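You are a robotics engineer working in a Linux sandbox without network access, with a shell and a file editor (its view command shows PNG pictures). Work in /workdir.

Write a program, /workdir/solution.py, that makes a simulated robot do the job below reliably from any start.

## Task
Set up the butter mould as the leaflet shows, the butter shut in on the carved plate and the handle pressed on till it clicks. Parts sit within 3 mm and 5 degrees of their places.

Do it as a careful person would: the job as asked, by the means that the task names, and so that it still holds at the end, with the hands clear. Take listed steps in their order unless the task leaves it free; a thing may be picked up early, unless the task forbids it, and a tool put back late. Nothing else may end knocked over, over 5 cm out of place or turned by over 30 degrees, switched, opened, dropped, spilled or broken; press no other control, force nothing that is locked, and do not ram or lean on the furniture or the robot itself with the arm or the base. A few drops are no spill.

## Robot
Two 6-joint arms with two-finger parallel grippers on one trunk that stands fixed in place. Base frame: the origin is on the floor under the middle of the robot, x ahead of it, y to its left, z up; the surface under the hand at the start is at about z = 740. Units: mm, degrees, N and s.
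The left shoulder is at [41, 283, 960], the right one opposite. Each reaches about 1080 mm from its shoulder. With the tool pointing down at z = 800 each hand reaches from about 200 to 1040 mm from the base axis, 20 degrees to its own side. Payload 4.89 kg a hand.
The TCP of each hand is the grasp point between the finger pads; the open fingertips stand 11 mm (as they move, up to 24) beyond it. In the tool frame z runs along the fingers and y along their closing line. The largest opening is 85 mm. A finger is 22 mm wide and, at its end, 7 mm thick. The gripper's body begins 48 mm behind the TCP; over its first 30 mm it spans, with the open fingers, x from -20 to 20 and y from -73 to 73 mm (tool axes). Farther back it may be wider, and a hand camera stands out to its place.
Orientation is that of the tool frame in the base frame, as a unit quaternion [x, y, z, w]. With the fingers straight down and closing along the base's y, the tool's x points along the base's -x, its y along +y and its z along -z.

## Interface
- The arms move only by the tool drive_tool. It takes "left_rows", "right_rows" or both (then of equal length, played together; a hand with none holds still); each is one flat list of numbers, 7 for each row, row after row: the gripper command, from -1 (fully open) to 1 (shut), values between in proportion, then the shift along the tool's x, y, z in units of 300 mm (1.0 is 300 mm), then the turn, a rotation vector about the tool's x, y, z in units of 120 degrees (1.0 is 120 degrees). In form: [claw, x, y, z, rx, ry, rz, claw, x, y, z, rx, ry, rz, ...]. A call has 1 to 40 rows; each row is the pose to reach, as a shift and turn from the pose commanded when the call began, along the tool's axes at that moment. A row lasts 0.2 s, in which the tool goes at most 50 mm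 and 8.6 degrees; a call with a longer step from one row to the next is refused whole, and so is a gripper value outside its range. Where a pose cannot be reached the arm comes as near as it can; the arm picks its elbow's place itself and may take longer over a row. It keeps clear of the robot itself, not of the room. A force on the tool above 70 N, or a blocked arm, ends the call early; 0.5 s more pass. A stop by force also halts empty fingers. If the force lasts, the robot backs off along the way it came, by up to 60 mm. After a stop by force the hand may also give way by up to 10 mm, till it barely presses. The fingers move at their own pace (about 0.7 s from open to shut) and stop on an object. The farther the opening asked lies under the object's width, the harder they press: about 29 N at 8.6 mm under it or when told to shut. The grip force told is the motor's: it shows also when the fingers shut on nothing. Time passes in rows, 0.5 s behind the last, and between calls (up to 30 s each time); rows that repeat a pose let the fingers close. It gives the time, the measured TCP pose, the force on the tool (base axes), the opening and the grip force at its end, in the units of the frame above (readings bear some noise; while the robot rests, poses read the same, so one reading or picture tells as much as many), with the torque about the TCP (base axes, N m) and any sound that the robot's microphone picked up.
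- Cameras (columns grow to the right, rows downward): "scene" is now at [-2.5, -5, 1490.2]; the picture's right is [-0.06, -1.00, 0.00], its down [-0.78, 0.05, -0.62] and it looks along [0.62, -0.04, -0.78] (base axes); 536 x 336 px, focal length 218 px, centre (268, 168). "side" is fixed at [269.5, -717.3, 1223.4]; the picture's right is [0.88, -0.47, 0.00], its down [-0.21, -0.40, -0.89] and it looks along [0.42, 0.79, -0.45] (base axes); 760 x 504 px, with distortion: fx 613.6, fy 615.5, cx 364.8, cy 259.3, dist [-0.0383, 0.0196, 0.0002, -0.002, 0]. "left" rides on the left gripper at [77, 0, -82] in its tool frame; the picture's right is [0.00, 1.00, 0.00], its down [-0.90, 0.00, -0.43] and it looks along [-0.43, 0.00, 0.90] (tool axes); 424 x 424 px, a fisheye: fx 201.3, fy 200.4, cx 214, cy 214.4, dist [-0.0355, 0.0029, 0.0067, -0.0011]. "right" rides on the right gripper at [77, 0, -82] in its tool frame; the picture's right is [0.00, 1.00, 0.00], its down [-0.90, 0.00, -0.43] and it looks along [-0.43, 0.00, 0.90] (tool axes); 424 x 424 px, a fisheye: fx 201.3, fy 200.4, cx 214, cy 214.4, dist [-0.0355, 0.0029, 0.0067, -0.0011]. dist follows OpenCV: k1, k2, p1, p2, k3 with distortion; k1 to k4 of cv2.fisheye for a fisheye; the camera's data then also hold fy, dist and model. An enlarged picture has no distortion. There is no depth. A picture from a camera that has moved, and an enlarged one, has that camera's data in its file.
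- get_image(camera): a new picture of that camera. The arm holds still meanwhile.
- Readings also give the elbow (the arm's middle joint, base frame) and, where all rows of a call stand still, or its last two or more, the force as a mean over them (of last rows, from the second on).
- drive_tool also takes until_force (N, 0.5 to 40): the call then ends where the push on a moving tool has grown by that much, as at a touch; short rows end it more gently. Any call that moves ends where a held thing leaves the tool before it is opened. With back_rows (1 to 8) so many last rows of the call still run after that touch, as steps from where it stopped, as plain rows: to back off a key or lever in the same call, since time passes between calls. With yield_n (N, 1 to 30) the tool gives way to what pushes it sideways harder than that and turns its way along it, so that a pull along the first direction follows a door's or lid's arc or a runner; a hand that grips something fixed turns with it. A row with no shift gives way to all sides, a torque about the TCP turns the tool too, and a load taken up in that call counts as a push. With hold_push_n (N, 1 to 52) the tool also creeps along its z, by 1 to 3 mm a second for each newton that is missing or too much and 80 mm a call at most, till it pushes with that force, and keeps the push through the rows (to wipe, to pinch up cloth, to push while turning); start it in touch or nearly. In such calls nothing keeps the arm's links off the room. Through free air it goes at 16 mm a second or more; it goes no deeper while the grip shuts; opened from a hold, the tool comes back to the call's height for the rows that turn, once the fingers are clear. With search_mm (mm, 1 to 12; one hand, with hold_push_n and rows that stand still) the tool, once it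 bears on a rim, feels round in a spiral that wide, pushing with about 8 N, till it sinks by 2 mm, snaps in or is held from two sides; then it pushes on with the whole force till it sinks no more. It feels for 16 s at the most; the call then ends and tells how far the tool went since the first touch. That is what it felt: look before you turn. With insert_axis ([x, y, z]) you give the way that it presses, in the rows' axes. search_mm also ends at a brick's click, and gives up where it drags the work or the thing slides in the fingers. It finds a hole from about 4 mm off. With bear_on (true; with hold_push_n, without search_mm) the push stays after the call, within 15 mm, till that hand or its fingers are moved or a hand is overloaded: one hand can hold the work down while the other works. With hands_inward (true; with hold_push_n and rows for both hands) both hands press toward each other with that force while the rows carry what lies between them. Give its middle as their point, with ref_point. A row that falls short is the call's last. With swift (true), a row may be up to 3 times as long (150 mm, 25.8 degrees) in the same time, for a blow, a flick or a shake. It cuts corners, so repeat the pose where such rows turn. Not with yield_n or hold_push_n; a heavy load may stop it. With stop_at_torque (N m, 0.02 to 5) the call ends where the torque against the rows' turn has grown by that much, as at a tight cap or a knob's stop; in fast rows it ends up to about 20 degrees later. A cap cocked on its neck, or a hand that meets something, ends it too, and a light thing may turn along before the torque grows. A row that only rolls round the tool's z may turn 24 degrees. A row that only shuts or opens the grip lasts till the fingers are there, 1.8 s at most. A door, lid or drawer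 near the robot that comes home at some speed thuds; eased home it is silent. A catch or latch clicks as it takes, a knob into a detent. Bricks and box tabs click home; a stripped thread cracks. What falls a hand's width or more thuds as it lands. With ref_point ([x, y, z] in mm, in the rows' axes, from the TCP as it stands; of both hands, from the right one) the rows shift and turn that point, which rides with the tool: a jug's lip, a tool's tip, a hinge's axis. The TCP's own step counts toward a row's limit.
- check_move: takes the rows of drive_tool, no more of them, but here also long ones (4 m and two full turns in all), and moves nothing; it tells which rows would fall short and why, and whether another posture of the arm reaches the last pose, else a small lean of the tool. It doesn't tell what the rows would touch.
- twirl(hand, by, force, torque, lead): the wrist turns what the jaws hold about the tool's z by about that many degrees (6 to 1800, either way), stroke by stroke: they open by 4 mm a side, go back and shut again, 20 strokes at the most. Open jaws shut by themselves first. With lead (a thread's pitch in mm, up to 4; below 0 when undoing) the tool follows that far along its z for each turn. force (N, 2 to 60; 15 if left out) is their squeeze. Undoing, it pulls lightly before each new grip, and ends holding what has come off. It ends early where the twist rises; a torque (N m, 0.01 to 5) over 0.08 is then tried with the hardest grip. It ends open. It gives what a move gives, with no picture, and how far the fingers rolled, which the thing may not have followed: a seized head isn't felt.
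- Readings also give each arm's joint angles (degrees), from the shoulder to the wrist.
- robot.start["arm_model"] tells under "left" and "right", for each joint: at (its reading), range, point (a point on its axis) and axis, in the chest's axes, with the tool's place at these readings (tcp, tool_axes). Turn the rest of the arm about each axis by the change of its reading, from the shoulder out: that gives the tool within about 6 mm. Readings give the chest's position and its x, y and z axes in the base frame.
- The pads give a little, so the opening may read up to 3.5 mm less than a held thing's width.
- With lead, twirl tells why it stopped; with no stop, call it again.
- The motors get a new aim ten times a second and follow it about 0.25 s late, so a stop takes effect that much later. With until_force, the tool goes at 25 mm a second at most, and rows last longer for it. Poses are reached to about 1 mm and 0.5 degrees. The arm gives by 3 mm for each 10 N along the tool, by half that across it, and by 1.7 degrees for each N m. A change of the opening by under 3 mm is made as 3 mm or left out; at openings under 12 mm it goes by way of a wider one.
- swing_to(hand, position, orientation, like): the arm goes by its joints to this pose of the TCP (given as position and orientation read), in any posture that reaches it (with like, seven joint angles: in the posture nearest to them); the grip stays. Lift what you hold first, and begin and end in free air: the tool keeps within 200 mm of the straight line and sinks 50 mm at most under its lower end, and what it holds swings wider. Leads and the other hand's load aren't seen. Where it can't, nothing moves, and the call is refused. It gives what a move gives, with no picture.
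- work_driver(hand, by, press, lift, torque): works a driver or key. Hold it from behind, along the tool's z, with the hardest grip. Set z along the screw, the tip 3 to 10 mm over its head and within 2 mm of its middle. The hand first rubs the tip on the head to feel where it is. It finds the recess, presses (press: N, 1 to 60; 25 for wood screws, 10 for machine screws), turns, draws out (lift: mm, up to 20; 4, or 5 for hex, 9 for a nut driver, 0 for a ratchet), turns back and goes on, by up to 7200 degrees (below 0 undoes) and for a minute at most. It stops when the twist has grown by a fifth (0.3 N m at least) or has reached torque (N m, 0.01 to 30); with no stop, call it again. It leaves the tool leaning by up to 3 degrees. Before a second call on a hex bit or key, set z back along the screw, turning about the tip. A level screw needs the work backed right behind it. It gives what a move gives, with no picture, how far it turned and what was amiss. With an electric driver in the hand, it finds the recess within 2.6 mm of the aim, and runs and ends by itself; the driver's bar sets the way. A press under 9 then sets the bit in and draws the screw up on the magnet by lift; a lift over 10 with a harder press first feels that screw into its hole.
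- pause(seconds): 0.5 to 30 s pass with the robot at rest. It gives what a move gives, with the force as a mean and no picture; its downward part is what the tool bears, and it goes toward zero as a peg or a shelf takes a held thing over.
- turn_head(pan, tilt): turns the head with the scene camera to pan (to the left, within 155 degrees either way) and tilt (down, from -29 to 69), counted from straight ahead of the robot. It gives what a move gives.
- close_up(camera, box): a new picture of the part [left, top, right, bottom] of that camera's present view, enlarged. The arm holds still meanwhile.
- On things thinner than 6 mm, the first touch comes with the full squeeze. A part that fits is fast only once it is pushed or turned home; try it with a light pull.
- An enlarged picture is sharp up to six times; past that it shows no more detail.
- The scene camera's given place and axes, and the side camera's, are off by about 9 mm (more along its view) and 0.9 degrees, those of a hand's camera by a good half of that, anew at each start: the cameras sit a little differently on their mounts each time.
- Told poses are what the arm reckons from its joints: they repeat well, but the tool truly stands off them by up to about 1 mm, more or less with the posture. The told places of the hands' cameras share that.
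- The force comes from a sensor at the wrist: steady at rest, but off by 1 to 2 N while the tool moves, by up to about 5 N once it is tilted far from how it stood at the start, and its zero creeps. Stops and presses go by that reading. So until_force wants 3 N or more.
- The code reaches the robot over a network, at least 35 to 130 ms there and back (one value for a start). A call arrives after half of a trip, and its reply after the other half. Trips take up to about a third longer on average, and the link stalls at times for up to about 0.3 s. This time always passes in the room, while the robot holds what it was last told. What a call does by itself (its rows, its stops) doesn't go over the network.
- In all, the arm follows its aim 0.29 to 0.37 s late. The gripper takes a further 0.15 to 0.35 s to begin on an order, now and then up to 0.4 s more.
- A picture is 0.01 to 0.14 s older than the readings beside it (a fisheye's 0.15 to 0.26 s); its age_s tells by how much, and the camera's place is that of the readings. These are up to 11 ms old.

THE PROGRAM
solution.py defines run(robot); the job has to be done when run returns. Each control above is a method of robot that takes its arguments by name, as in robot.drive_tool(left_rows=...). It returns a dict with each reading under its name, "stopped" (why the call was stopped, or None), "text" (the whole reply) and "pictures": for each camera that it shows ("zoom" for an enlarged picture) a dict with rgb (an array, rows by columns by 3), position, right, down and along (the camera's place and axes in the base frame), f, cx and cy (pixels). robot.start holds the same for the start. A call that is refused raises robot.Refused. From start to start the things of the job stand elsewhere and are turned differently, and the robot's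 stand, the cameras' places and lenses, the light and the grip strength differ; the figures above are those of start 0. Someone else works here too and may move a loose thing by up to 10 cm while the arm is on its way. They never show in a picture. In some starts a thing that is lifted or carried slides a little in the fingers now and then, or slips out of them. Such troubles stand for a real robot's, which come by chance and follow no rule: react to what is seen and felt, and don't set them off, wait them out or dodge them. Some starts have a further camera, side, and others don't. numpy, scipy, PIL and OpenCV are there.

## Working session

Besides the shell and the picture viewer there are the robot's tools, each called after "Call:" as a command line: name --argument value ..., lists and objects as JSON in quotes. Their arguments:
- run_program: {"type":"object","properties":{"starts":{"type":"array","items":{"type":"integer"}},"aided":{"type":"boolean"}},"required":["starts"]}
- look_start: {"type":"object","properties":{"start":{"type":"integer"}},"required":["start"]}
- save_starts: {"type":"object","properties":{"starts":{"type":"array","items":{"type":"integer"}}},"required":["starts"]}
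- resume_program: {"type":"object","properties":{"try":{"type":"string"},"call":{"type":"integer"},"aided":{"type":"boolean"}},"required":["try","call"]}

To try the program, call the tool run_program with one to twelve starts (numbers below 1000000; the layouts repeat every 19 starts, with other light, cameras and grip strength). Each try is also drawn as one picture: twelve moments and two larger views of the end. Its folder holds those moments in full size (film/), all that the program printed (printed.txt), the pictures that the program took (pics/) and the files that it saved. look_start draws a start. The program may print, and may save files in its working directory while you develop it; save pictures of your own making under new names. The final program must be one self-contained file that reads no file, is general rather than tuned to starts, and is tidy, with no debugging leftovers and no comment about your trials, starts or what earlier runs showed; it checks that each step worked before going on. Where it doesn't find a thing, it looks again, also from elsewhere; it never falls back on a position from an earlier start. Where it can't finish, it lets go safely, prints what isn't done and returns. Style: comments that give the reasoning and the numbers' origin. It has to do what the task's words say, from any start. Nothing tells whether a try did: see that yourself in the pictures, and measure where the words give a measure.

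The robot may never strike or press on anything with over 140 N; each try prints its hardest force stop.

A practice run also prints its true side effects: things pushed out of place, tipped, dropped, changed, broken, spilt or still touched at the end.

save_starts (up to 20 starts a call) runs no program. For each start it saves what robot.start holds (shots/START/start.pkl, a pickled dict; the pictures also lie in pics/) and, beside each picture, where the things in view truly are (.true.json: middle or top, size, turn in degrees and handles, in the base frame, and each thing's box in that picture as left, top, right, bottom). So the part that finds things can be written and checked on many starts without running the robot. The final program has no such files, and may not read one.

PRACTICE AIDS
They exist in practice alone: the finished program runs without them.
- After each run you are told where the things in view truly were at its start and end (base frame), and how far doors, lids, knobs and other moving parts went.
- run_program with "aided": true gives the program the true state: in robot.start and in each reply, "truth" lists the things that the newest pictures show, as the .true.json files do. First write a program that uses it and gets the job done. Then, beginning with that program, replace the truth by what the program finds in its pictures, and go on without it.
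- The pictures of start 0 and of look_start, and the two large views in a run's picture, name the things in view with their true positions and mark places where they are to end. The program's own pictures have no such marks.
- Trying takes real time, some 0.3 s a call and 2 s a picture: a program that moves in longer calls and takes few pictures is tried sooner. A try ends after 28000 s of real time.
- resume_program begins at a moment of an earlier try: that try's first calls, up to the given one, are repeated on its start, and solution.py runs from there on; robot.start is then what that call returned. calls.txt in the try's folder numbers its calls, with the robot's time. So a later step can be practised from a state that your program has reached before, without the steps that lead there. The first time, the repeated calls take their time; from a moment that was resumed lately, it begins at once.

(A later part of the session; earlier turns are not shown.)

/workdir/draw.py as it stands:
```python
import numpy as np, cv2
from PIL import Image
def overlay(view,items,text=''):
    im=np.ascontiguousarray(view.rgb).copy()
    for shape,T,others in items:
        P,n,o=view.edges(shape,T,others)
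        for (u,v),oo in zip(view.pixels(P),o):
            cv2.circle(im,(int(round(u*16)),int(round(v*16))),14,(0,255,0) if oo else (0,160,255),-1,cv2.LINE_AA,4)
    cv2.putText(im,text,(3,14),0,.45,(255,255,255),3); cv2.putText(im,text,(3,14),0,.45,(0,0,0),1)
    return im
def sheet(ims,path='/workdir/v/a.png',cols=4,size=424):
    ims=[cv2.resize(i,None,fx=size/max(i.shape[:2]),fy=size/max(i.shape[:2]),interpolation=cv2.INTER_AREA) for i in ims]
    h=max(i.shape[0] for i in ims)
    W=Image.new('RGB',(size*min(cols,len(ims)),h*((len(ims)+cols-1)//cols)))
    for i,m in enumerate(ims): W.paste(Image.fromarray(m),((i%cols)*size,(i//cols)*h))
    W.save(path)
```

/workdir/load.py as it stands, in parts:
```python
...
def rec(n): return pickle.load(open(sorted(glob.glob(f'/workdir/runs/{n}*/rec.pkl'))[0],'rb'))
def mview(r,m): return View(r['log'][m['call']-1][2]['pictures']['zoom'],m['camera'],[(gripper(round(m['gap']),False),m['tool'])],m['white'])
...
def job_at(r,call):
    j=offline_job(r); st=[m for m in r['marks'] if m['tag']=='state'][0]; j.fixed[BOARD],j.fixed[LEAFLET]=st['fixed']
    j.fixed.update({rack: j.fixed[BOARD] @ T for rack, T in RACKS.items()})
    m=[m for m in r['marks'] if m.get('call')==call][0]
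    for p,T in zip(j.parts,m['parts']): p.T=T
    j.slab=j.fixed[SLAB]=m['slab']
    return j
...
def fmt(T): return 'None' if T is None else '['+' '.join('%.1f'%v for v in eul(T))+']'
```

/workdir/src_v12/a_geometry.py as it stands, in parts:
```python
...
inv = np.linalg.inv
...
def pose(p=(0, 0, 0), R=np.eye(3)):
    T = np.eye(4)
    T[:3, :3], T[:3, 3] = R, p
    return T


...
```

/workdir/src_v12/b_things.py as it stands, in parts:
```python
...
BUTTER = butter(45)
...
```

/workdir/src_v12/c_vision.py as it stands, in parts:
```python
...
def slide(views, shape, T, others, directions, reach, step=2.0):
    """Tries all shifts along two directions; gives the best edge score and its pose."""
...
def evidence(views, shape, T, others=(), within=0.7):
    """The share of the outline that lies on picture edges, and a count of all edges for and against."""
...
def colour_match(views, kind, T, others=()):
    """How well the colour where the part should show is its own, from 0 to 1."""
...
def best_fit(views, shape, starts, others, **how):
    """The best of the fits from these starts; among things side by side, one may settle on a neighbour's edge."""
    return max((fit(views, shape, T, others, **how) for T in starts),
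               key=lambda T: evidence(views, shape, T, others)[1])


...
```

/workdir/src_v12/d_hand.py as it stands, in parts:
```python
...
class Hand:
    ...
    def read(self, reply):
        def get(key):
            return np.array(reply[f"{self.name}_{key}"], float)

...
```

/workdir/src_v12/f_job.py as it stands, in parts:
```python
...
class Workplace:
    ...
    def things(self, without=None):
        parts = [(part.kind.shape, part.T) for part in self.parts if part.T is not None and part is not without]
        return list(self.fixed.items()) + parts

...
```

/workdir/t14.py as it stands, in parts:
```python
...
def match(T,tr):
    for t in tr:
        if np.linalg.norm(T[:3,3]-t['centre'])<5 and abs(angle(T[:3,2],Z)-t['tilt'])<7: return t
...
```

View /workdir/v/a.png

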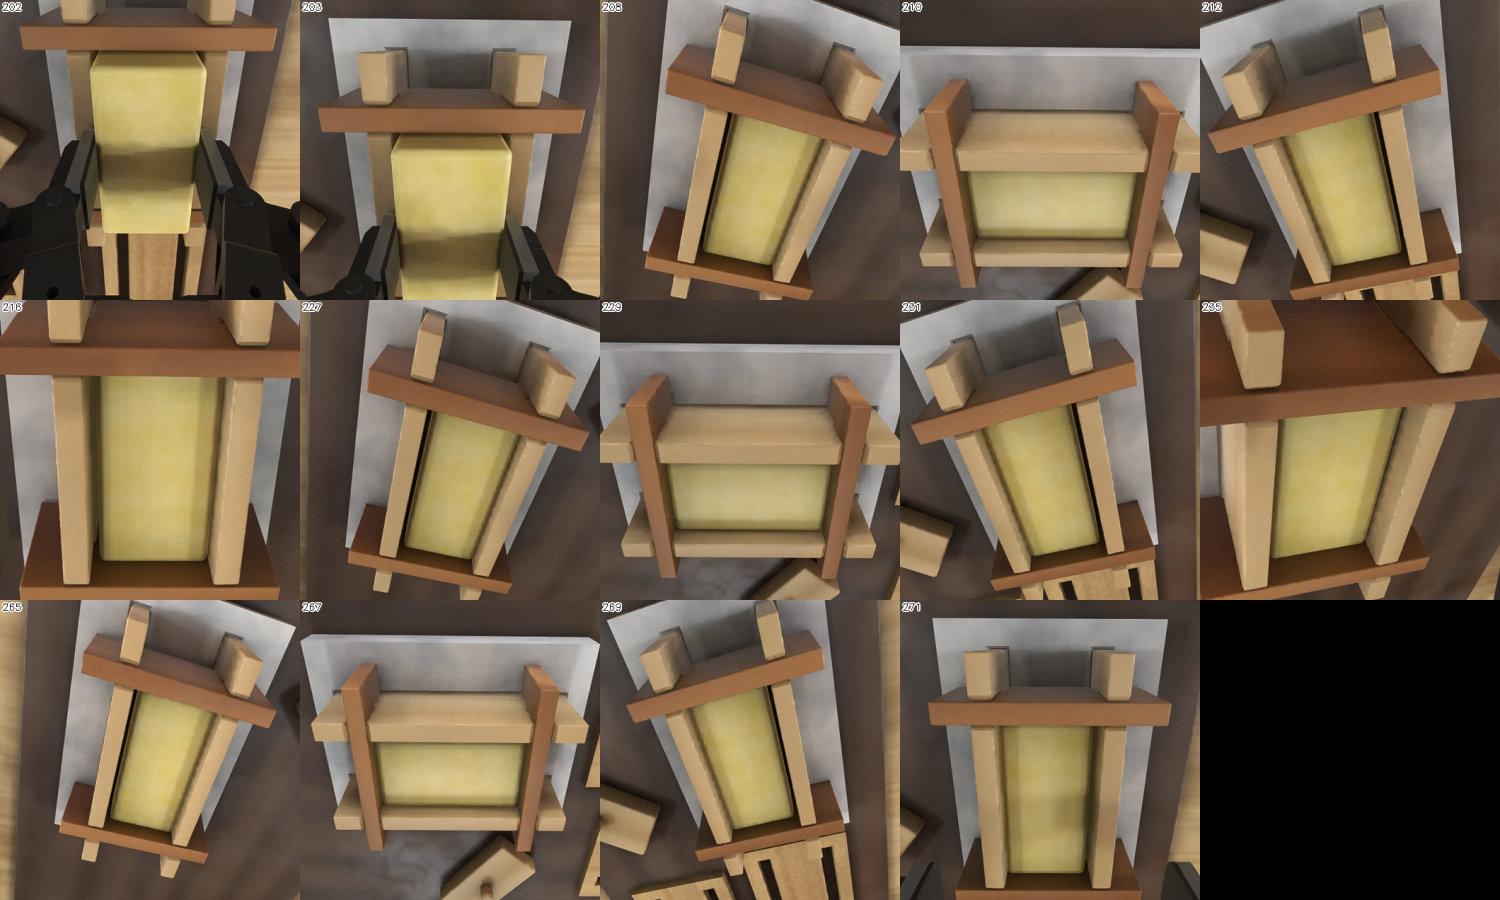

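```bash
cd /workdir && cat > t74.py <<'E'
exec(open('load.py').read())
import re
runs=[d.split('/')[1] for d in sorted(glob.glob('runs/0[3456]*/rec.pkl'))]
runs=[n for n in runs if n[:3] in ('039','041','047','058','059','060','065','068')]
for n in runs[int(sys.argv[1])::2]:
    r=rec(n); ms=[m for m in r['marks'] if m.get('call') and m['tag'].endswith('inspect')]; prev=0
    for l in open(f'runs/{n}/log.txt'):
        g=re.match(r'\s*(\d+)\s+\d+ inspect (.*?) (True|False) (\S*\[[^\]]*\])?',l)
        if not g: continue
        c=int(g[1]); grp=[m for m in ms if max(prev,c-7)<m['call']<=c]; prev=c
        if g[2]!='butter' or len(grp)<2: continue
        j=job_at(r,grp[0]['call']); p=j.parts[5]; seat=j.slab@p.seat
        if np.linalg.norm((p.T-seat)[:3,3])>15: continue
        views=[mview(r,m) for m in grp]; o=j.things(p); s=BUTTER
        C=best_fit(views,s,[seat@pose((x,y,0)) for x in(-1,1) for y in(-1,1)],o,freedom=(1,1,.2,.2,.2,1),reach=2)
        F=best_fit(views,s,(slide(views,s,seat,o,(X,Y),6)[1],seat),o,reach=3)
        def d(T): e=evidence(views,s,T,o); return f'{fmt(inv(seat)@T)} sup {e[0]:.2f} n {e[1]:.0f} col {colour_match(views,p.kind,T,o):.2f}'
        print(n,c,g[3],g[4],'| held level',d(C),'| free',d(F),flush=True)
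E
(timeout 570 python3 t74.py 0 > /tmp/o0 2>&1 &); timeout 570 python3 t74.py 1 > /tmp/o1 2>&1; sleep 8; sort /tmp/o0 /tmp/o1
```

```text
039_start100 349 True seat[-2.0 -1.8 -0.6 0.7 0.3 -0.1] | held level [-1.6 -0.8 0.1 0.0 0.1 0.0] sup 0.93 n 110 col 0.90 | free [-0.7 -0.0 -0.2 -0.9 3.3 -0.2] sup 0.82 n 78 col 0.89
039_start103 211 True seat[1.1 1.7 -0.4 1.0 0.1 -0.5] | held level [1.5 1.8 -0.2 0.0 -0.0 -0.3] sup 0.99 n 107 col 0.97 | free [0.4 1.6 -0.4 -0.1 -2.7 0.3] sup 0.94 n 115 col 0.97
039_start109 209 True seat[-0.5 0.4 -0.1 0.8 -0.9 0.2] | held level [-0.1 0.2 0.0 0.1 0.0 -0.0] sup 0.98 n 120 col 0.94 | free [-0.4 0.3 0.0 0.8 -0.9 0.1] sup 0.97 n 124 col 0.95
039_start113 232 True seat[-0.3 2.0 -0.6 -0.3 0.2 0.1] | held level [-0.4 -1.0 -0.1 0.1 -0.0 0.2] sup 0.97 n 132 col 0.95 | free [-0.3 1.9 -0.1 -0.3 0.2 0.1] sup 1.00 n 106 col 0.95
039_start97 210 True seat[0.3 0.9 -0.1 -2.4 -0.6 -0.4] | held level [-0.3 1.3 -0.1 -0.0 -0.0 -0.4] sup 0.83 n 88 col 0.95 | free [-0.1 1.2 -0.7 -0.1 0.2 -0.4] sup 0.86 n 103 col 0.96
039_start98 237 True seat[-1.1 -1.6 -1.2 -3.6 0.4 179.7] | held level [-1.1 -0.4 -0.2 -0.0 -0.0 -0.5] sup 0.97 n 146 col 0.95 | free [0.5 1.4 2.3 -0.7 -1.4 0.3] sup 0.90 n 115 col 0.89
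041_start104 215 True seat[0.4 2.2 -0.4 -0.5 0.2 -0.1] | held level [0.3 -0.9 -0.1 0.0 0.0 0.0] sup 0.95 n 114 col 0.97 | free [0.3 -1.0 -0.4 1.0 -0.0 0.1] sup 0.92 n 121 col 0.96
041_start106 230 True seat[0.9 1.9 -0.8 0.6 0.2 -179.9] | held level [1.0 -0.7 -0.1 0.1 -0.0 0.0] sup 0.87 n 94 col 0.97 | free [0.8 1.8 -0.7 -0.6 -0.2 0.1] sup 0.97 n 92 col 0.98
041_start108 210 True seat[0.2 -0.1 -0.3 3.0 0.0 0.0] | held level [0.2 0.4 -0.1 -0.0 0.0 0.1] sup 0.60 n 48 col 0.90 | free [0.2 -0.3 -0.3 3.0 0.0 -0.0] sup 0.83 n 101 col 0.91
041_start116 231 True seat[-2.1 0.3 -0.2 1.4 -0.2 0.1] | held level [-2.0 -0.8 -0.0 0.0 -0.0 0.4] sup 0.88 n 112 col 0.87 | free [0.4 0.3 1.9 1.5 0.7 -0.0] sup 0.96 n 110 col 0.85
041_start97 235 True seat[-0.7 2.2 -0.3 -180.0 1.0 -0.5] | held level [-0.9 2.4 -0.1 0.0 0.0 0.1] sup 1.00 n 86 col 0.95 | free [-0.8 2.2 -0.4 0.1 1.0 -0.3] sup 1.00 n 95 col 0.96
041_start99 208 True seat[-0.7 -1.4 -0.5 -0.3 -0.7 179.8] | held level [-0.4 -1.9 -0.0 0.0 -0.0 0.2] sup 0.95 n 112 col 0.96 | free [-0.4 1.0 -0.5 -1.0 0.4 -0.1] sup 1.00 n 138 col 0.98
047_start1001 211 True seat[0.1 0.3 0.0 1.1 0.1 0.0] | held level [0.1 0.0 0.0 0.0 0.0 -0.1] sup 0.93 n 115 col 0.95 | free [0.1 0.1 0.2 1.1 0.1 0.0] sup 0.98 n 131 col 0.95
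047_start1002 211 True seat[0.3 1.9 -0.5 0.5 -0.1 180.0] | held level [0.4 -1.7 -0.1 0.0 0.0 -0.1] sup 0.84 n 99 col 0.95 | free [0.3 1.5 -0.2 -0.5 0.1 -0.0] sup 0.98 n 98 col 0.96
047_start1004 288 True seat[0.4 -0.1 -1.1 -0.1 -1.8 0.4] | held level [1.2 -0.0 -0.1 -0.0 0.0 0.3] sup 0.87 n 95 col 0.97 | free [0.7 -0.0 -0.7 -0.1 -1.8 0.5] sup 0.88 n 103 col 0.97
047_start1005 211 True seat[-0.3 2.0 -0.9 1.1 -0.3 179.8] | held level [-1.5 -0.8 0.0 0.1 -0.0 -0.3] sup 0.83 n 85 col 0.96 | free [0.1 -1.1 -0.8 1.7 0.2 -0.2] sup 0.92 n 110 col 0.96
047_start1006 233 True seat[-1.2 0.4 -0.6 -0.3 -0.0 -0.1] | held level [-0.8 -1.5 -0.2 -0.0 -0.0 -0.0] sup 0.82 n 109 col 0.91 | free [-0.8 -0.0 -0.4 -0.3 -0.0 -0.1] sup 0.85 n 113 col 0.87
058_start1003 212 True seat[1.2 -0.4 0.7 3.4 0.8 0.6] | held level [1.1 -1.4 0.1 -0.0 0.0 1.0] sup 0.97 n 136 col 0.95 | free [0.8 -0.2 0.4 1.4 -1.5 0.2] sup 0.83 n 90 col 0.91
058_start2021 258 True seat[0.7 2.3 -0.2 0.0 -0.1 0.1] | held level [0.8 -0.6 -0.0 0.1 -0.0 0.2] sup 0.93 n 113 col 0.97 | free [0.7 -0.9 -0.3 1.6 -0.1 0.2] sup 0.93 n 124 col 0.97
058_start2079 212 True seat[-3.9 -0.0 4.9 2.5 4.4 -1.1] | held level [-1.9 -0.2 0.0 0.0 0.0 -0.8] sup 0.97 n 133 col 0.93 | free [0.1 0.9 2.2 -0.5 0.0 0.3] sup 0.91 n 103 col 0.89
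058_start2079 220 True seat[-4.0 0.1 6.3 0.9 2.0 -1.1] | held level [-1.8 -0.1 0.0 0.0 0.0 -0.8] sup 0.96 n 124 col 0.94 | free [0.1 1.1 2.5 -1.1 -0.4 0.3] sup 0.93 n 95 col 0.90
058_start2079 229 True seat[-3.2 -0.2 3.3 3.6 -0.2 -0.4] | held level [-1.9 -0.2 -0.0 -0.0 0.0 -0.9] sup 0.91 n 109 col 0.94 | free [-2.1 0.2 -0.3 0.6 0.7 -0.1] sup 0.90 n 108 col 0.92
058_start2104 211 True seat[-2.0 -2.3 -1.3 -1.4 0.3 -0.3] | held level [0.4 0.9 0.0 0.1 -0.0 -0.0] sup 0.81 n 79 col 0.93 | free [-1.6 -1.7 -1.3 -0.0 0.2 -0.3] sup 0.73 n 85 col 0.96
058_start2154 337 True seat[-2.0 -2.0 -0.1 -1.0 -0.1 0.2] | held level [-2.0 0.9 0.1 0.1 0.0 0.2] sup 1.00 n 153 col 0.90 | free [-2.0 -2.1 -0.1 -1.0 -0.1 0.3] sup 0.98 n 144 col 0.89
059_start2058 297 True seat[0.6 0.5 -0.3 0.3 0.4 0.0] | held level [1.1 0.2 -0.0 0.0 0.0 -0.1] sup 0.90 n 112 col 0.93 | free [1.1 0.3 -0.1 0.3 0.4 0.0] sup 0.98 n 114 col 0.93
059_start2059 212 True seat[1.5 -2.4 -0.6 -1.4 0.1 0.1] | held level [1.6 0.5 -0.1 0.0 0.0 -0.0] sup 0.83 n 99 col 0.96 | free [1.7 -2.1 -0.5 -1.4 0.0 0.1] sup 0.96 n 134 col 0.96
059_start2065 234 True seat[2.4 -2.0 -0.7 -1.1 -0.5 0.2] | held level [-0.7 0.8 -0.1 -0.0 -0.0 -0.2] sup 0.82 n 77 col 0.93 | free [2.7 -2.1 -0.5 -1.1 -0.5 0.2] sup 0.99 n 128 col 0.95
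059_start2138 211 True seat[-2.2 0.4 0.1 -2.9 0.2 179.9] | held level [-1.6 -0.3 -0.1 0.0 -0.0 -0.3] sup 0.92 n 122 col 0.96 | free [0.2 0.4 1.2 2.1 -0.2 -0.2] sup 0.92 n 123 col 0.93
059_start2187 257 True seat[1.2 2.3 -0.3 0.4 0.1 0.0] | held level [1.0 -0.6 -0.0 0.0 0.0 0.2] sup 0.87 n 95 col 0.96 | free [0.9 -1.1 -0.5 2.2 0.1 0.1] sup 0.90 n 124 col 0.96
059_start2190 258 True seat[-0.2 0.3 0.7 173.8 -0.3 0.0] | held level [0.8 1.0 -0.0 -0.0 0.0 0.0] sup 0.93 n 106 col 0.92 | free [-0.9 0.3 -1.6 2.5 -0.4 -0.1] sup 0.99 n 141 col 0.95
060_start2032 210 True seat[-0.3 2.5 -0.1 1.3 -2.0 1.1] | held level [1.0 -0.7 -0.2 -0.0 -0.0 -0.0] sup 0.82 n 77 col 0.95 | free [0.3 -0.5 -0.5 0.1 -2.4 0.7] sup 0.82 n 88 col 0.96
060_start2103 211 True seat[-2.0 0.1 -0.0 1.9 0.2 0.1] | held level [-2.2 -0.2 -0.0 0.0 -0.0 0.1] sup 0.87 n 107 col 0.97 | free [0.1 0.7 2.0 0.5 1.1 0.0] sup 0.93 n 121 col 0.93
060_start2120 210 True seat[0.5 -1.1 -5.2 83.0 0.0 -0.1] | held level [0.7 -1.5 -0.1 -0.0 -0.0 0.1] sup 0.69 n 77 col 0.96 | free [0.3 0.2 -0.9 2.2 -0.1 0.1] sup 0.80 n 86 col 0.91
060_start2122 234 True seat[0.4 -1.2 -1.1 -3.7 -0.4 179.9] | held level [0.1 1.3 -0.1 -0.1 0.0 0.0] sup 0.90 n 124 col 0.90 | free [0.2 0.4 0.5 3.0 0.4 -0.1] sup 0.96 n 136 col 0.93
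060_start2165 210 True seat[1.7 0.3 -0.4 1.1 -0.2 0.3] | held level [1.7 -1.4 -0.2 -0.1 -0.0 0.5] sup 0.93 n 139 col 0.95 | free [-0.6 0.7 2.6 -0.7 0.0 0.2] sup 0.95 n 144 col 0.90
060_start2195 260 True seat[-0.4 -2.1 -0.7 178.9 -0.9 179.1] | held level [0.1 0.7 -0.0 -0.0 0.0 -0.4] sup 0.83 n 90 col 0.94 | free [-0.0 0.4 -0.6 0.2 1.1 -1.2] sup 0.92 n 117 col 0.95
065_start2165 210 True seat[-0.2 1.1 -0.7 0.3 0.8 0.1] | held level [-0.0 -0.4 -0.2 -0.0 -0.0 0.0] sup 0.99 n 141 col 0.96 | free [0.1 1.2 -0.5 0.3 0.8 0.1] sup 0.86 n 108 col 0.91
065_start3001 210 True seat[-2.1 0.7 -0.1 -0.9 0.3 -0.1] | held level [-1.5 0.8 0.0 -0.0 0.0 0.6] sup 0.83 n 87 col 0.94 | free [-1.7 0.2 -0.2 0.1 0.3 -0.0] sup 0.81 n 87 col 0.95
065_start3003 212 True seat[0.7 -3.8 -0.4 -1.3 1.2 0.5] | held level [0.8 -1.4 -0.0 0.0 -0.0 0.2] sup 0.93 n 107 col 0.96 | free [1.0 0.2 -0.3 -0.1 1.2 -0.0] sup 0.81 n 95 col 0.91
065_start3013 235 True seat[0.2 2.0 -0.4 -0.1 0.9 -0.4] | held level [0.5 -0.5 -0.1 -0.0 -0.0 0.0] sup 0.94 n 104 col 0.95 | free [0.6 -0.7 -0.6 1.2 0.0 0.0] sup 0.96 n 117 col 0.95
065_start3014 235 True seat[-1.5 -2.0 -0.4 0.9 0.3 -179.1] | held level [-1.4 0.8 0.1 0.0 0.0 0.5] sup 0.95 n 108 col 0.95 | free [-1.4 -2.2 -0.0 -0.8 -0.3 0.9] sup 0.94 n 118 col 0.97
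065_start3016 211 True seat[-1.7 0.2 -0.2 1.9 -1.0 0.0] | held level [-1.3 -0.4 -0.1 -0.1 0.0 -0.3] sup 0.79 n 98 col 0.97 | free [0.5 0.3 1.3 0.8 0.1 -0.1] sup 0.99 n 144 col 0.94
068_start3022 212 True seat[1.7 0.9 8.4 179.3 -12.3 1.0] | held level [-0.2 -1.1 -0.1 -0.0 0.0 -0.9] sup 0.81 n 76 col 0.92 | free [0.1 -0.5 -0.7 0.1 0.6 -0.1] sup 0.62 n 62 col 0.91
068_start3022 231 True seat[2.2 0.7 8.5 179.7 -11.3 0.6] | held level [-0.0 -1.6 -0.2 -0.0 0.0 0.1] sup 0.97 n 121 col 0.95 | free [0.0 0.1 -0.4 1.5 0.6 0.0] sup 0.75 n 65 col 0.91
068_start3026 287 True seat[2.2 4.3 1.1 0.2 0.1 -179.9] | held level [1.2 1.3 0.0 -0.1 0.0 0.1] sup 0.64 n 48 col 0.94 | free [3.4 3.3 2.9 -0.2 -0.1 0.1] sup 0.98 n 81 col 0.90
068_start3029 212 True seat[-0.2 0.4 -0.4 -0.9 -0.4 -179.9] | held level [-0.3 0.4 0.1 0.1 0.0 0.2] sup 0.95 n 126 col 0.95 | free [0.1 0.4 -0.4 0.9 0.4 0.1] sup 0.99 n 132 col 0.96
```

```bash
cd /workdir && ls && wc -l src/*.py
```

```text
__pycache__
build.py
cal_left_cam.pkl
cal_left_tool.pkl
cal_right_cam.pkl
cal_right_tool.pkl
calls.py
chk.py
dev.py
devrun.py
draw.py
e1.py
ed.py
exp1.py
exp10.py
exp11.py
exp12.py
exp13.py
exp14.py
exp2.py
exp3.py
exp4.py
exp5.py
exp6.py
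exp7.py
exp8.py
exp9.py
final_v11.py
final_v12.py
harness.py
load.py
pics
pics.py
runs
shots
solution.py
src
src_v1
src_v10
src_v11
src_v12
src_v2
src_v3
src_v4
src_v5
src_v6
src_v7
src_v8
src_v9
start0
t1.py
t10.py
t11.py
t12.py
t13.py
t14.py
t15.py
t16.py
t17.py
t18.py
t19.py
t2.py
t20.py
t21.py
t22.py
t23.py
t24.py
t25.py
t26.py
t27.py
t28.py
t29.py
t3.py
t30.py
t31.py
t32.py
t33.py
t34.py
t35.py
t36.py
t37.py
t38.py
t39.py
t4.py
t40.py
t41.py
t42.py
t43.py
t44.py
t45.py
t46.py
t47.py
t48.py
t49.py
t5.py
t50.py
t51.py
t52.py
t53.py
t54.py
t55.py
t56.py
t57.py
t58.py
t59.py
t6.py
t60.py
t61.py
t62.py
t63.py
t64.py
t65.py
t66.py
t67.py
t68.py
t69.py
t7.py
t70.py
t71.py
t72.py
t73.py
t74.py
t8.py
t9.py
v
vis0.py
  247 src/a_geometry.py
  133 src/b_things.py
  444 src/c_vision.py
  200 src/d_hand.py
  268 src/e_plan.py
  287 src/f_job.py
  309 src/g_work.py
 1888 total
```

```bash
cd /workdir && cat src/f_job.py
```

```text
# ---------------------------------------------------------------- knowing where things are

BEARINGS = (-35, 35)        # degrees; two views this far apart fix a part's height and tilt
ALL_ROUND = (-75, 0, 75)    # for a part that may lie any way up, and half hidden
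LEVELS = 9                  # from the table up to the top of the presser


@dataclass(eq=False)
class Part:
    kind: Kind
    seat: np.ndarray             # in the slab's frame
    T: np.ndarray = None         # where it was last seen
    home: np.ndarray = None      # where it was last taken from
    missed: tuple = ()           # the tool's poses at the picks and pushes since it was last held
    done: bool = False

    def untried(self, tool):
        return all(sum(apart(tool, T)) > 15 for T in self.missed)


def ring(centre, radius):
    return centre + radius * np.array([turn(Z, degrees) @ X for degrees in range(0, 360, 30)])


class Workplace:
    """The two hands and what is known of the things on the table."""

    def __init__(self, robot):
        self.robot = robot
        self.hands = [Hand(robot, "left"), Hand(robot, "right")]
        self.parts = [Part(kind, seat) for kind, seat in STEPS]
        self.slab, self.fixed, self.busy = None, {}, None
        # Shifted along one pair of its edges, the slab still has up to 60 % of its outline on them.
        self.slab_seen, self.slab_proof = True, 0.65

    def things(self, without=None):
        parts = [(part.kind.shape, part.T) for part in self.parts if part.T is not None and part is not without]
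        return list(self.fixed.items()) + parts

    def call_out(self, hand):
        """Only one hand is over the table at a time."""
        if self.busy not in (None, hand):
            self.park(self.busy)
        self.busy = hand

    def travel(self, hand, goal):
        self.call_out(hand)
        way = Room(self.things(hand.load)).route(hand, goal)
        hand.go(*way, step=25 if hand.load and hand.load.kind.soft else 45)

    def park(self, hand):
        self.busy = None
        self.travel(hand, pose(PARKING[hand.side], DOWN))
        self.busy = None

    def hands_for(self, point):
        """Both hands, the one on that side first; in the middle the one that is already out."""
        return sorted(self.hands, key=lambda hand: -hand.side * point[1] - 150 * (hand is self.busy))

    def look(self, centre, radius, bearings, hands=None):
        """Pictures of the ring about the centre, from above and from each of these bearings."""
        room, views = Room(self.things()), []
        screens = [thing for thing in room.things if thing[0] is COUNTER]
        for bearing in bearings:
            # 15 degrees of pitch swing the fingers out of the picture; more of it lengthens the reach.
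            for rise, yaw, pitch, hand in itertools.product((0, 50, 110), (bearing, bearing / 3), (15, 30),
                                                            hands or self.hands_for(centre)):
                R = tool_down(yaw, pitch)
                eye = centre + (140 + radius + rise) * (turn(Z, yaw) @ (-np.tan(np.radians(pitch + 13)), 0, 1))
                T = pose(eye - R @ hand.mount[:3, 3], R)
                if (room.admits(hand, T) and not room.touches(gripper(85), T, 25)
                        and not hidden(screens, centre[None], eye, 10)[0]):
                    hand.asked = 85
                    self.travel(hand, T)
                    views.append(hand.view(ring(centre, radius + 25)))
                    break
        return views

    # ---- the slab and the cameras

    def slab_guesses(self):
        """Where the slab may be by the head camera; if it isn't there, the head looks about."""
        for head in (None, (0, 55), (30, 50), (-30, 50)):
            if head:
                self.robot.turn_head(pan=head[0], tilt=head[1])
            picture = self.robot.get_image(camera="scene")["pictures"]["scene"]
            view = View(picture, pose(picture["position"], camera_axes(picture)))
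            # The table is at about 740, and the slab lies on a board of 12 mm.
            yield next(candidates([view], MARBLE_SLAB, (), np.array([650, 0, 752]), 450, tilt=0))

    def find_slab(self):
        """Finds the slab, and by it how each hand's camera sits on its mount and what it takes for white."""
        for guess in self.slab_guesses():
            slab = self.spot_slab(guess)
            if slab is not None:
                self.furnish(slab)
                if all(self.calibrate(hand) for hand in sorted(self.hands, key=lambda h: h is not self.busy)):
                    return
        raise Trouble("the slab was not found")

    def spot_slab(self, guess):
        """The slab's rough pose by its white, if it is within 110 mm of the guess."""
        views = [view.only(WHITE) for view in self.look(guess[:3, 3], 160, (0,))]
        if not views:
            return None
        rough = next(candidates(views, MARBLE_SLAB, (), apply(guess, (0, 0, BOARD_Z)), 110, tilt=0))
        # A groove may have been taken for its edge, which puts it about 40 mm off.
        slab = max((fit(views, SLAB, rough @ pose(x * X), freedom=(10, 10, 10, 0.5, 0.5, 5), reach=25)
                    for x in (0, -40, 40)), key=lambda T: support(views, SLAB, T, within=3))
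        if support(views, SLAB, slab, within=3) < 0.5:
            return None
        yaw = np.degrees(np.arctan(slab[1, 0] / slab[0, 0]))
        return pose((*slab[:2, 3], guess[2, 3]), turn(Z, yaw))

    def calibrate(self, hand):
        """Three yaws part the camera's shift from its tilt. Over the slab, its flanks can't mislead the fit."""
        views = []
        for yaw, pitch, height in ((75 * hand.side, -25, 190), (0, 12, 160), (-75 * hand.side, 12, 180)):
            R = tool_down(yaw, pitch)
            eye = self.slab[:3, 3] + (-30, -40 * np.sin(np.radians(yaw)), height)
            self.travel(hand, pose(eye - R @ hand.told_mount[:3, 3], R))
            views.append(hand.view(SLAB.around(self.slab, 20), hand.told_mount))
        error, slab = fit_mount(views, self.slab)
        if support(views, SLAB, slab) < 0.8:
            return False
        marble = apply(slab, grid((-50, 50), np.arange(-80, 81, 4), (0,)))
        hand.white = np.median(np.vstack([sample(view.rgb, view.pixels(marble)[None])[0] for view in views]), 0)
        hand.mount, hand.slab = hand.told_mount @ error, slab
        self.furnish(slab)
        return True

    def furnish(self, slab):
        """The slab and the room that is to be kept free about it, till board and leaflet have been seen."""
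        self.slab = slab
        self.fixed = {shape: slab @ pose(place) for shape, place in (
            (SLAB, (0, 0, 0)), (TABLE, (0, 0, TABLE_Z)), (BOARD, (50, 0, TABLE_Z)),
            (LEAFLET, (270, 0, TABLE_Z)), (COUNTER, (370, -628, TABLE_Z)))}

    def sight_slab(self, hand, views, others):
        """Each posture has its own error of about 1 mm, so a part is set against the slab in the same pictures."""
        others = [thing for thing in others if thing[0] is not SLAB]
        slab = fit(views, SLAB, hand.slab, others, freedom=(3, 3, 0.5, 0.05, 0.05, 1), reach=4)
        self.slab_seen = support(views, SLAB, slab, others) > self.slab_proof
        if not self.slab_seen:
            raise Trouble("the slab is not where it was")
        self.shift_slab(slab)

    def shift_slab(self, slab):
        for part in self.parts:
            if part.done:
                part.T = slab @ inv(self.slab) @ part.T
        self.slab = self.fixed[SLAB] = slab

    def follow_slab(self):
        """Finds the slab again after it has been moved. Walls on it may hide much of its white."""
        views = self.look(self.slab[:3, 3], 190, ALL_ROUND)
        rough = next(candidates(views, MARBLE_SLAB, (), apply(self.slab, (0, 0, BOARD_Z)), 130, tilt=0))
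        rough = rough if rough[:3, 0] @ self.slab[:3, 0] > 0 else rough @ pose(R=turn(Z, 180))
        others = [(part.kind.shape, rough @ inv(self.slab) @ part.T) for part in self.parts if part.done]
        slab = fit_flat(views, SLAB, rough, others)
        if support(views, SLAB, slab, others) > 0.4:
            shift = slab @ inv(self.busy.slab)
            for hand in self.hands:
                hand.slab = shift @ hand.slab
            # If it has stayed where it was, its edges merely show poorly.
            self.slab_proof = 0.65 if apart(slab, self.slab)[0] > 4 else 0.4
            self.shift_slab(slab)

    # ---- the parts

    def survey(self, bearings):
        """Pictures of the table's four quarters, each by the hand on its side."""
        views = []
        for hand in sorted(self.hands, key=lambda hand: hand is not self.busy):
            for x, order in ((-150, 1), (100, -1)):
                views += self.look(apply(self.slab, (x, hand.side * 150, BOARD_Z)), 165, bearings[::order], [hand])
        return views

    def place_board(self, views):
        """Finds the board within 60 mm of where it is expected."""
        T = fit_flat(views, BOARD, self.fixed[BOARD])
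        if support(views, BOARD, T, within=2.5) > 0.35:
            self.fixed[BOARD] = T

    def place_leaflet(self, views):
        """Its foot is where the paper's white begins. Its edges alone could be the board's, or printed lines."""
        along = np.arange(-208, 209, 4)
        paper, table = grid((3, 9, 15), along) @ ((0.7, 0, 1), Y), grid((-3, -9, -15), along) @ (X, Y)

        def white(points, chance):
            return sum((sample(view.tint(WHITE), view.pixels(points)[None])[0] - chance)
                       @ view.inside(view.pixels(points)) for view in views)

        # First its distance and turn, then its place along the foot, then the first two more finely.
        for moves in (grid(range(-60, 61, 6), [0], range(-15, 16, 3)), grid([0], range(-120, 121, 3), [0]),
                      grid(range(-6, 7, 2), [0], range(-3, 4))):
            self.fixed[LEAFLET] = max((self.fixed[LEAFLET] @ pose((x, y, 0), turn(Z, yaw)) for x, y, yaw in moves),
                                      key=lambda T: white(apply(T, paper), 0.2) - white(apply(T, table), 0))

    def take_stock(self):
        """Where everything is, roughly; the parts are looked at closely when their turn comes."""
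        views = self.survey(BEARINGS)
        self.place_board(views)
        self.place_leaflet(views)
        self.fixed.update({rack: self.fixed[BOARD] @ T for rack, T in RACKS.items()})
        walls = [part for part in self.parts if part.kind in (LONG_SIDE, SHORT_END)]
        for part, slot in zip(walls, SLOTS):
            part.T = self.fixed[BOARD] @ slot
        for part in self.parts:
            if part not in walls:
                # Astride the board's edge a part tilts by up to 30 degrees. Any other way up is left to find().
                others, foot = self.things(part), apply(self.slab, (0, 0, TABLE_Z))
                guesses = candidates(views, part.kind, others, foot, 330, levels=2, tilt=35)
                part.T = next(iter(locate(views, part.kind, guesses, others)), None)

    def refresh(self, part, views):
        """Follows a part that has been shifted by a few mm, if the pictures happen to show it."""
        kind, others, near = part.kind, self.things(part), best_views(views, part.T[:3, 3])
        T = fit(near, kind.shape, home_in(near, kind.shape, part.T, others), others, reach=3)
        if certainty(near, kind, T, others) > max(0.95, certainty(near, kind, part.T, others) + 0.1):
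            part.T = T

    def search(self, part, views, centre, radius, known):
        """The poses in which the part may be within the radius, the likeliest first. The known ones are tried too."""
        if not views:
            return []
        # What falls may push its neighbours aside, and would then seem to lie inside of them.
        for other in self.parts:
            if other is not part and other.T is not None and not other.done:
                self.refresh(other, views)
        others, foot = self.things(part), np.r_[centre[:2], self.slab[2, 3] + TABLE_Z]
        guesses = itertools.chain(known, candidates(views, part.kind, others, foot, radius, LEVELS))
        return locate(views, part.kind, guesses, others)

    def inspect(self, part, rough, bearings):
        """Looks closely at where the part should be; tells whether it is there."""
        kind, others = part.kind, self.things(part)
        part.T = rough
        views = self.look(rough[:3, 3], np.linalg.norm(kind.shape.points, axis=1).max(), bearings)
        part.T = None
        _, slid = slide(views, kind.shape, rough, others, (X, Y), 6)
        T = best_fit(views, kind.shape, (slid, rough), others, reach=3)
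        if certainty(views, kind, T, others) < 1.1 or sticks_in(kind.shape, T, others):
            T = next(iter(self.search(part, views, rough[:3, 3], 25, [rough, T])), None)
        if T is None or certainty(views, kind, T, others) < 0.85:
            return False
        if kind.round:
            # Its spin can't be seen; the grips count on a level y axis.
            y = unit(np.cross(Z + 1e-3 * X, T[:3, 2]))
            T = pose(T[:3, 3], np.c_[np.cross(y, T[:3, 2]), y, T[:3, 2]])
        part.T = T
        if np.linalg.norm((T - self.slab)[:2, 3]) < 70:
            self.sight_slab(self.busy, views, self.things())
        return True

    def find(self, part):
        """Looks at the part closely. If it is not where it was: around there, then over the whole table."""
        last, shape = part.T, part.kind.shape
        # Down between the walls the butter shows only its far edges.
        bearings = ALL_ROUND if part.kind.soft else BEARINGS
        if last is not None and would_rest(shape, last, self.things(part)) and self.inspect(part, last, bearings):
            return True
        part.T = None
        known = [T for T in (last, part.home, self.slab @ part.seat) if T is not None]
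        for near in (True, False)[last is None:]:
            centre = np.r_[(last if near else self.slab)[:2, 3], self.slab[2, 3] + BOARD_Z]
            views = self.look(centre, 150, ALL_ROUND) if near else self.survey(ALL_ROUND)
            for rough in self.search(part, views, centre, 150 if near else 330, known)[:2]:
                if self.inspect(part, rough, ALL_ROUND):
                    return True
        print(f"The {part.kind.name} was not found.")
        return False

    def free_spots(self, part):
        """Level places with room for the hand about them, the roomiest and nearest first."""
        spots = apply(self.slab, grid(np.arange(-260, 150, 30), np.arange(-230, 231, 30), (BOARD_Z - 1,)))
        outside = (np.abs(apply(inv(self.fixed[BOARD]), spots)[:, :2]) - (150, 300)).max(1)
        spots[:, 2] += np.where(outside < 0, 1, 1 + TABLE_Z - BOARD_Z)
        others = [apply(T, shape.points) for shape, T in self.things(part) if shape not in (TABLE, BOARD)]
        room = cKDTree(np.vstack(others)[:, :2]).query(spots[:, :2])[0]
        room = np.minimum(room, np.abs(outside) + 30)
        # At 600 mm from the robot the hand can lean every way.
        cost = (np.maximum(130 - room, 0) * 4 + np.abs(np.linalg.norm(spots[:, :2], axis=1) - 600)
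                + 0.3 * np.linalg.norm(spots - part.T[:3, 3], axis=1))
        return [spots[i] for i in np.argsort(cost) if room[i] > 80][:8]
```

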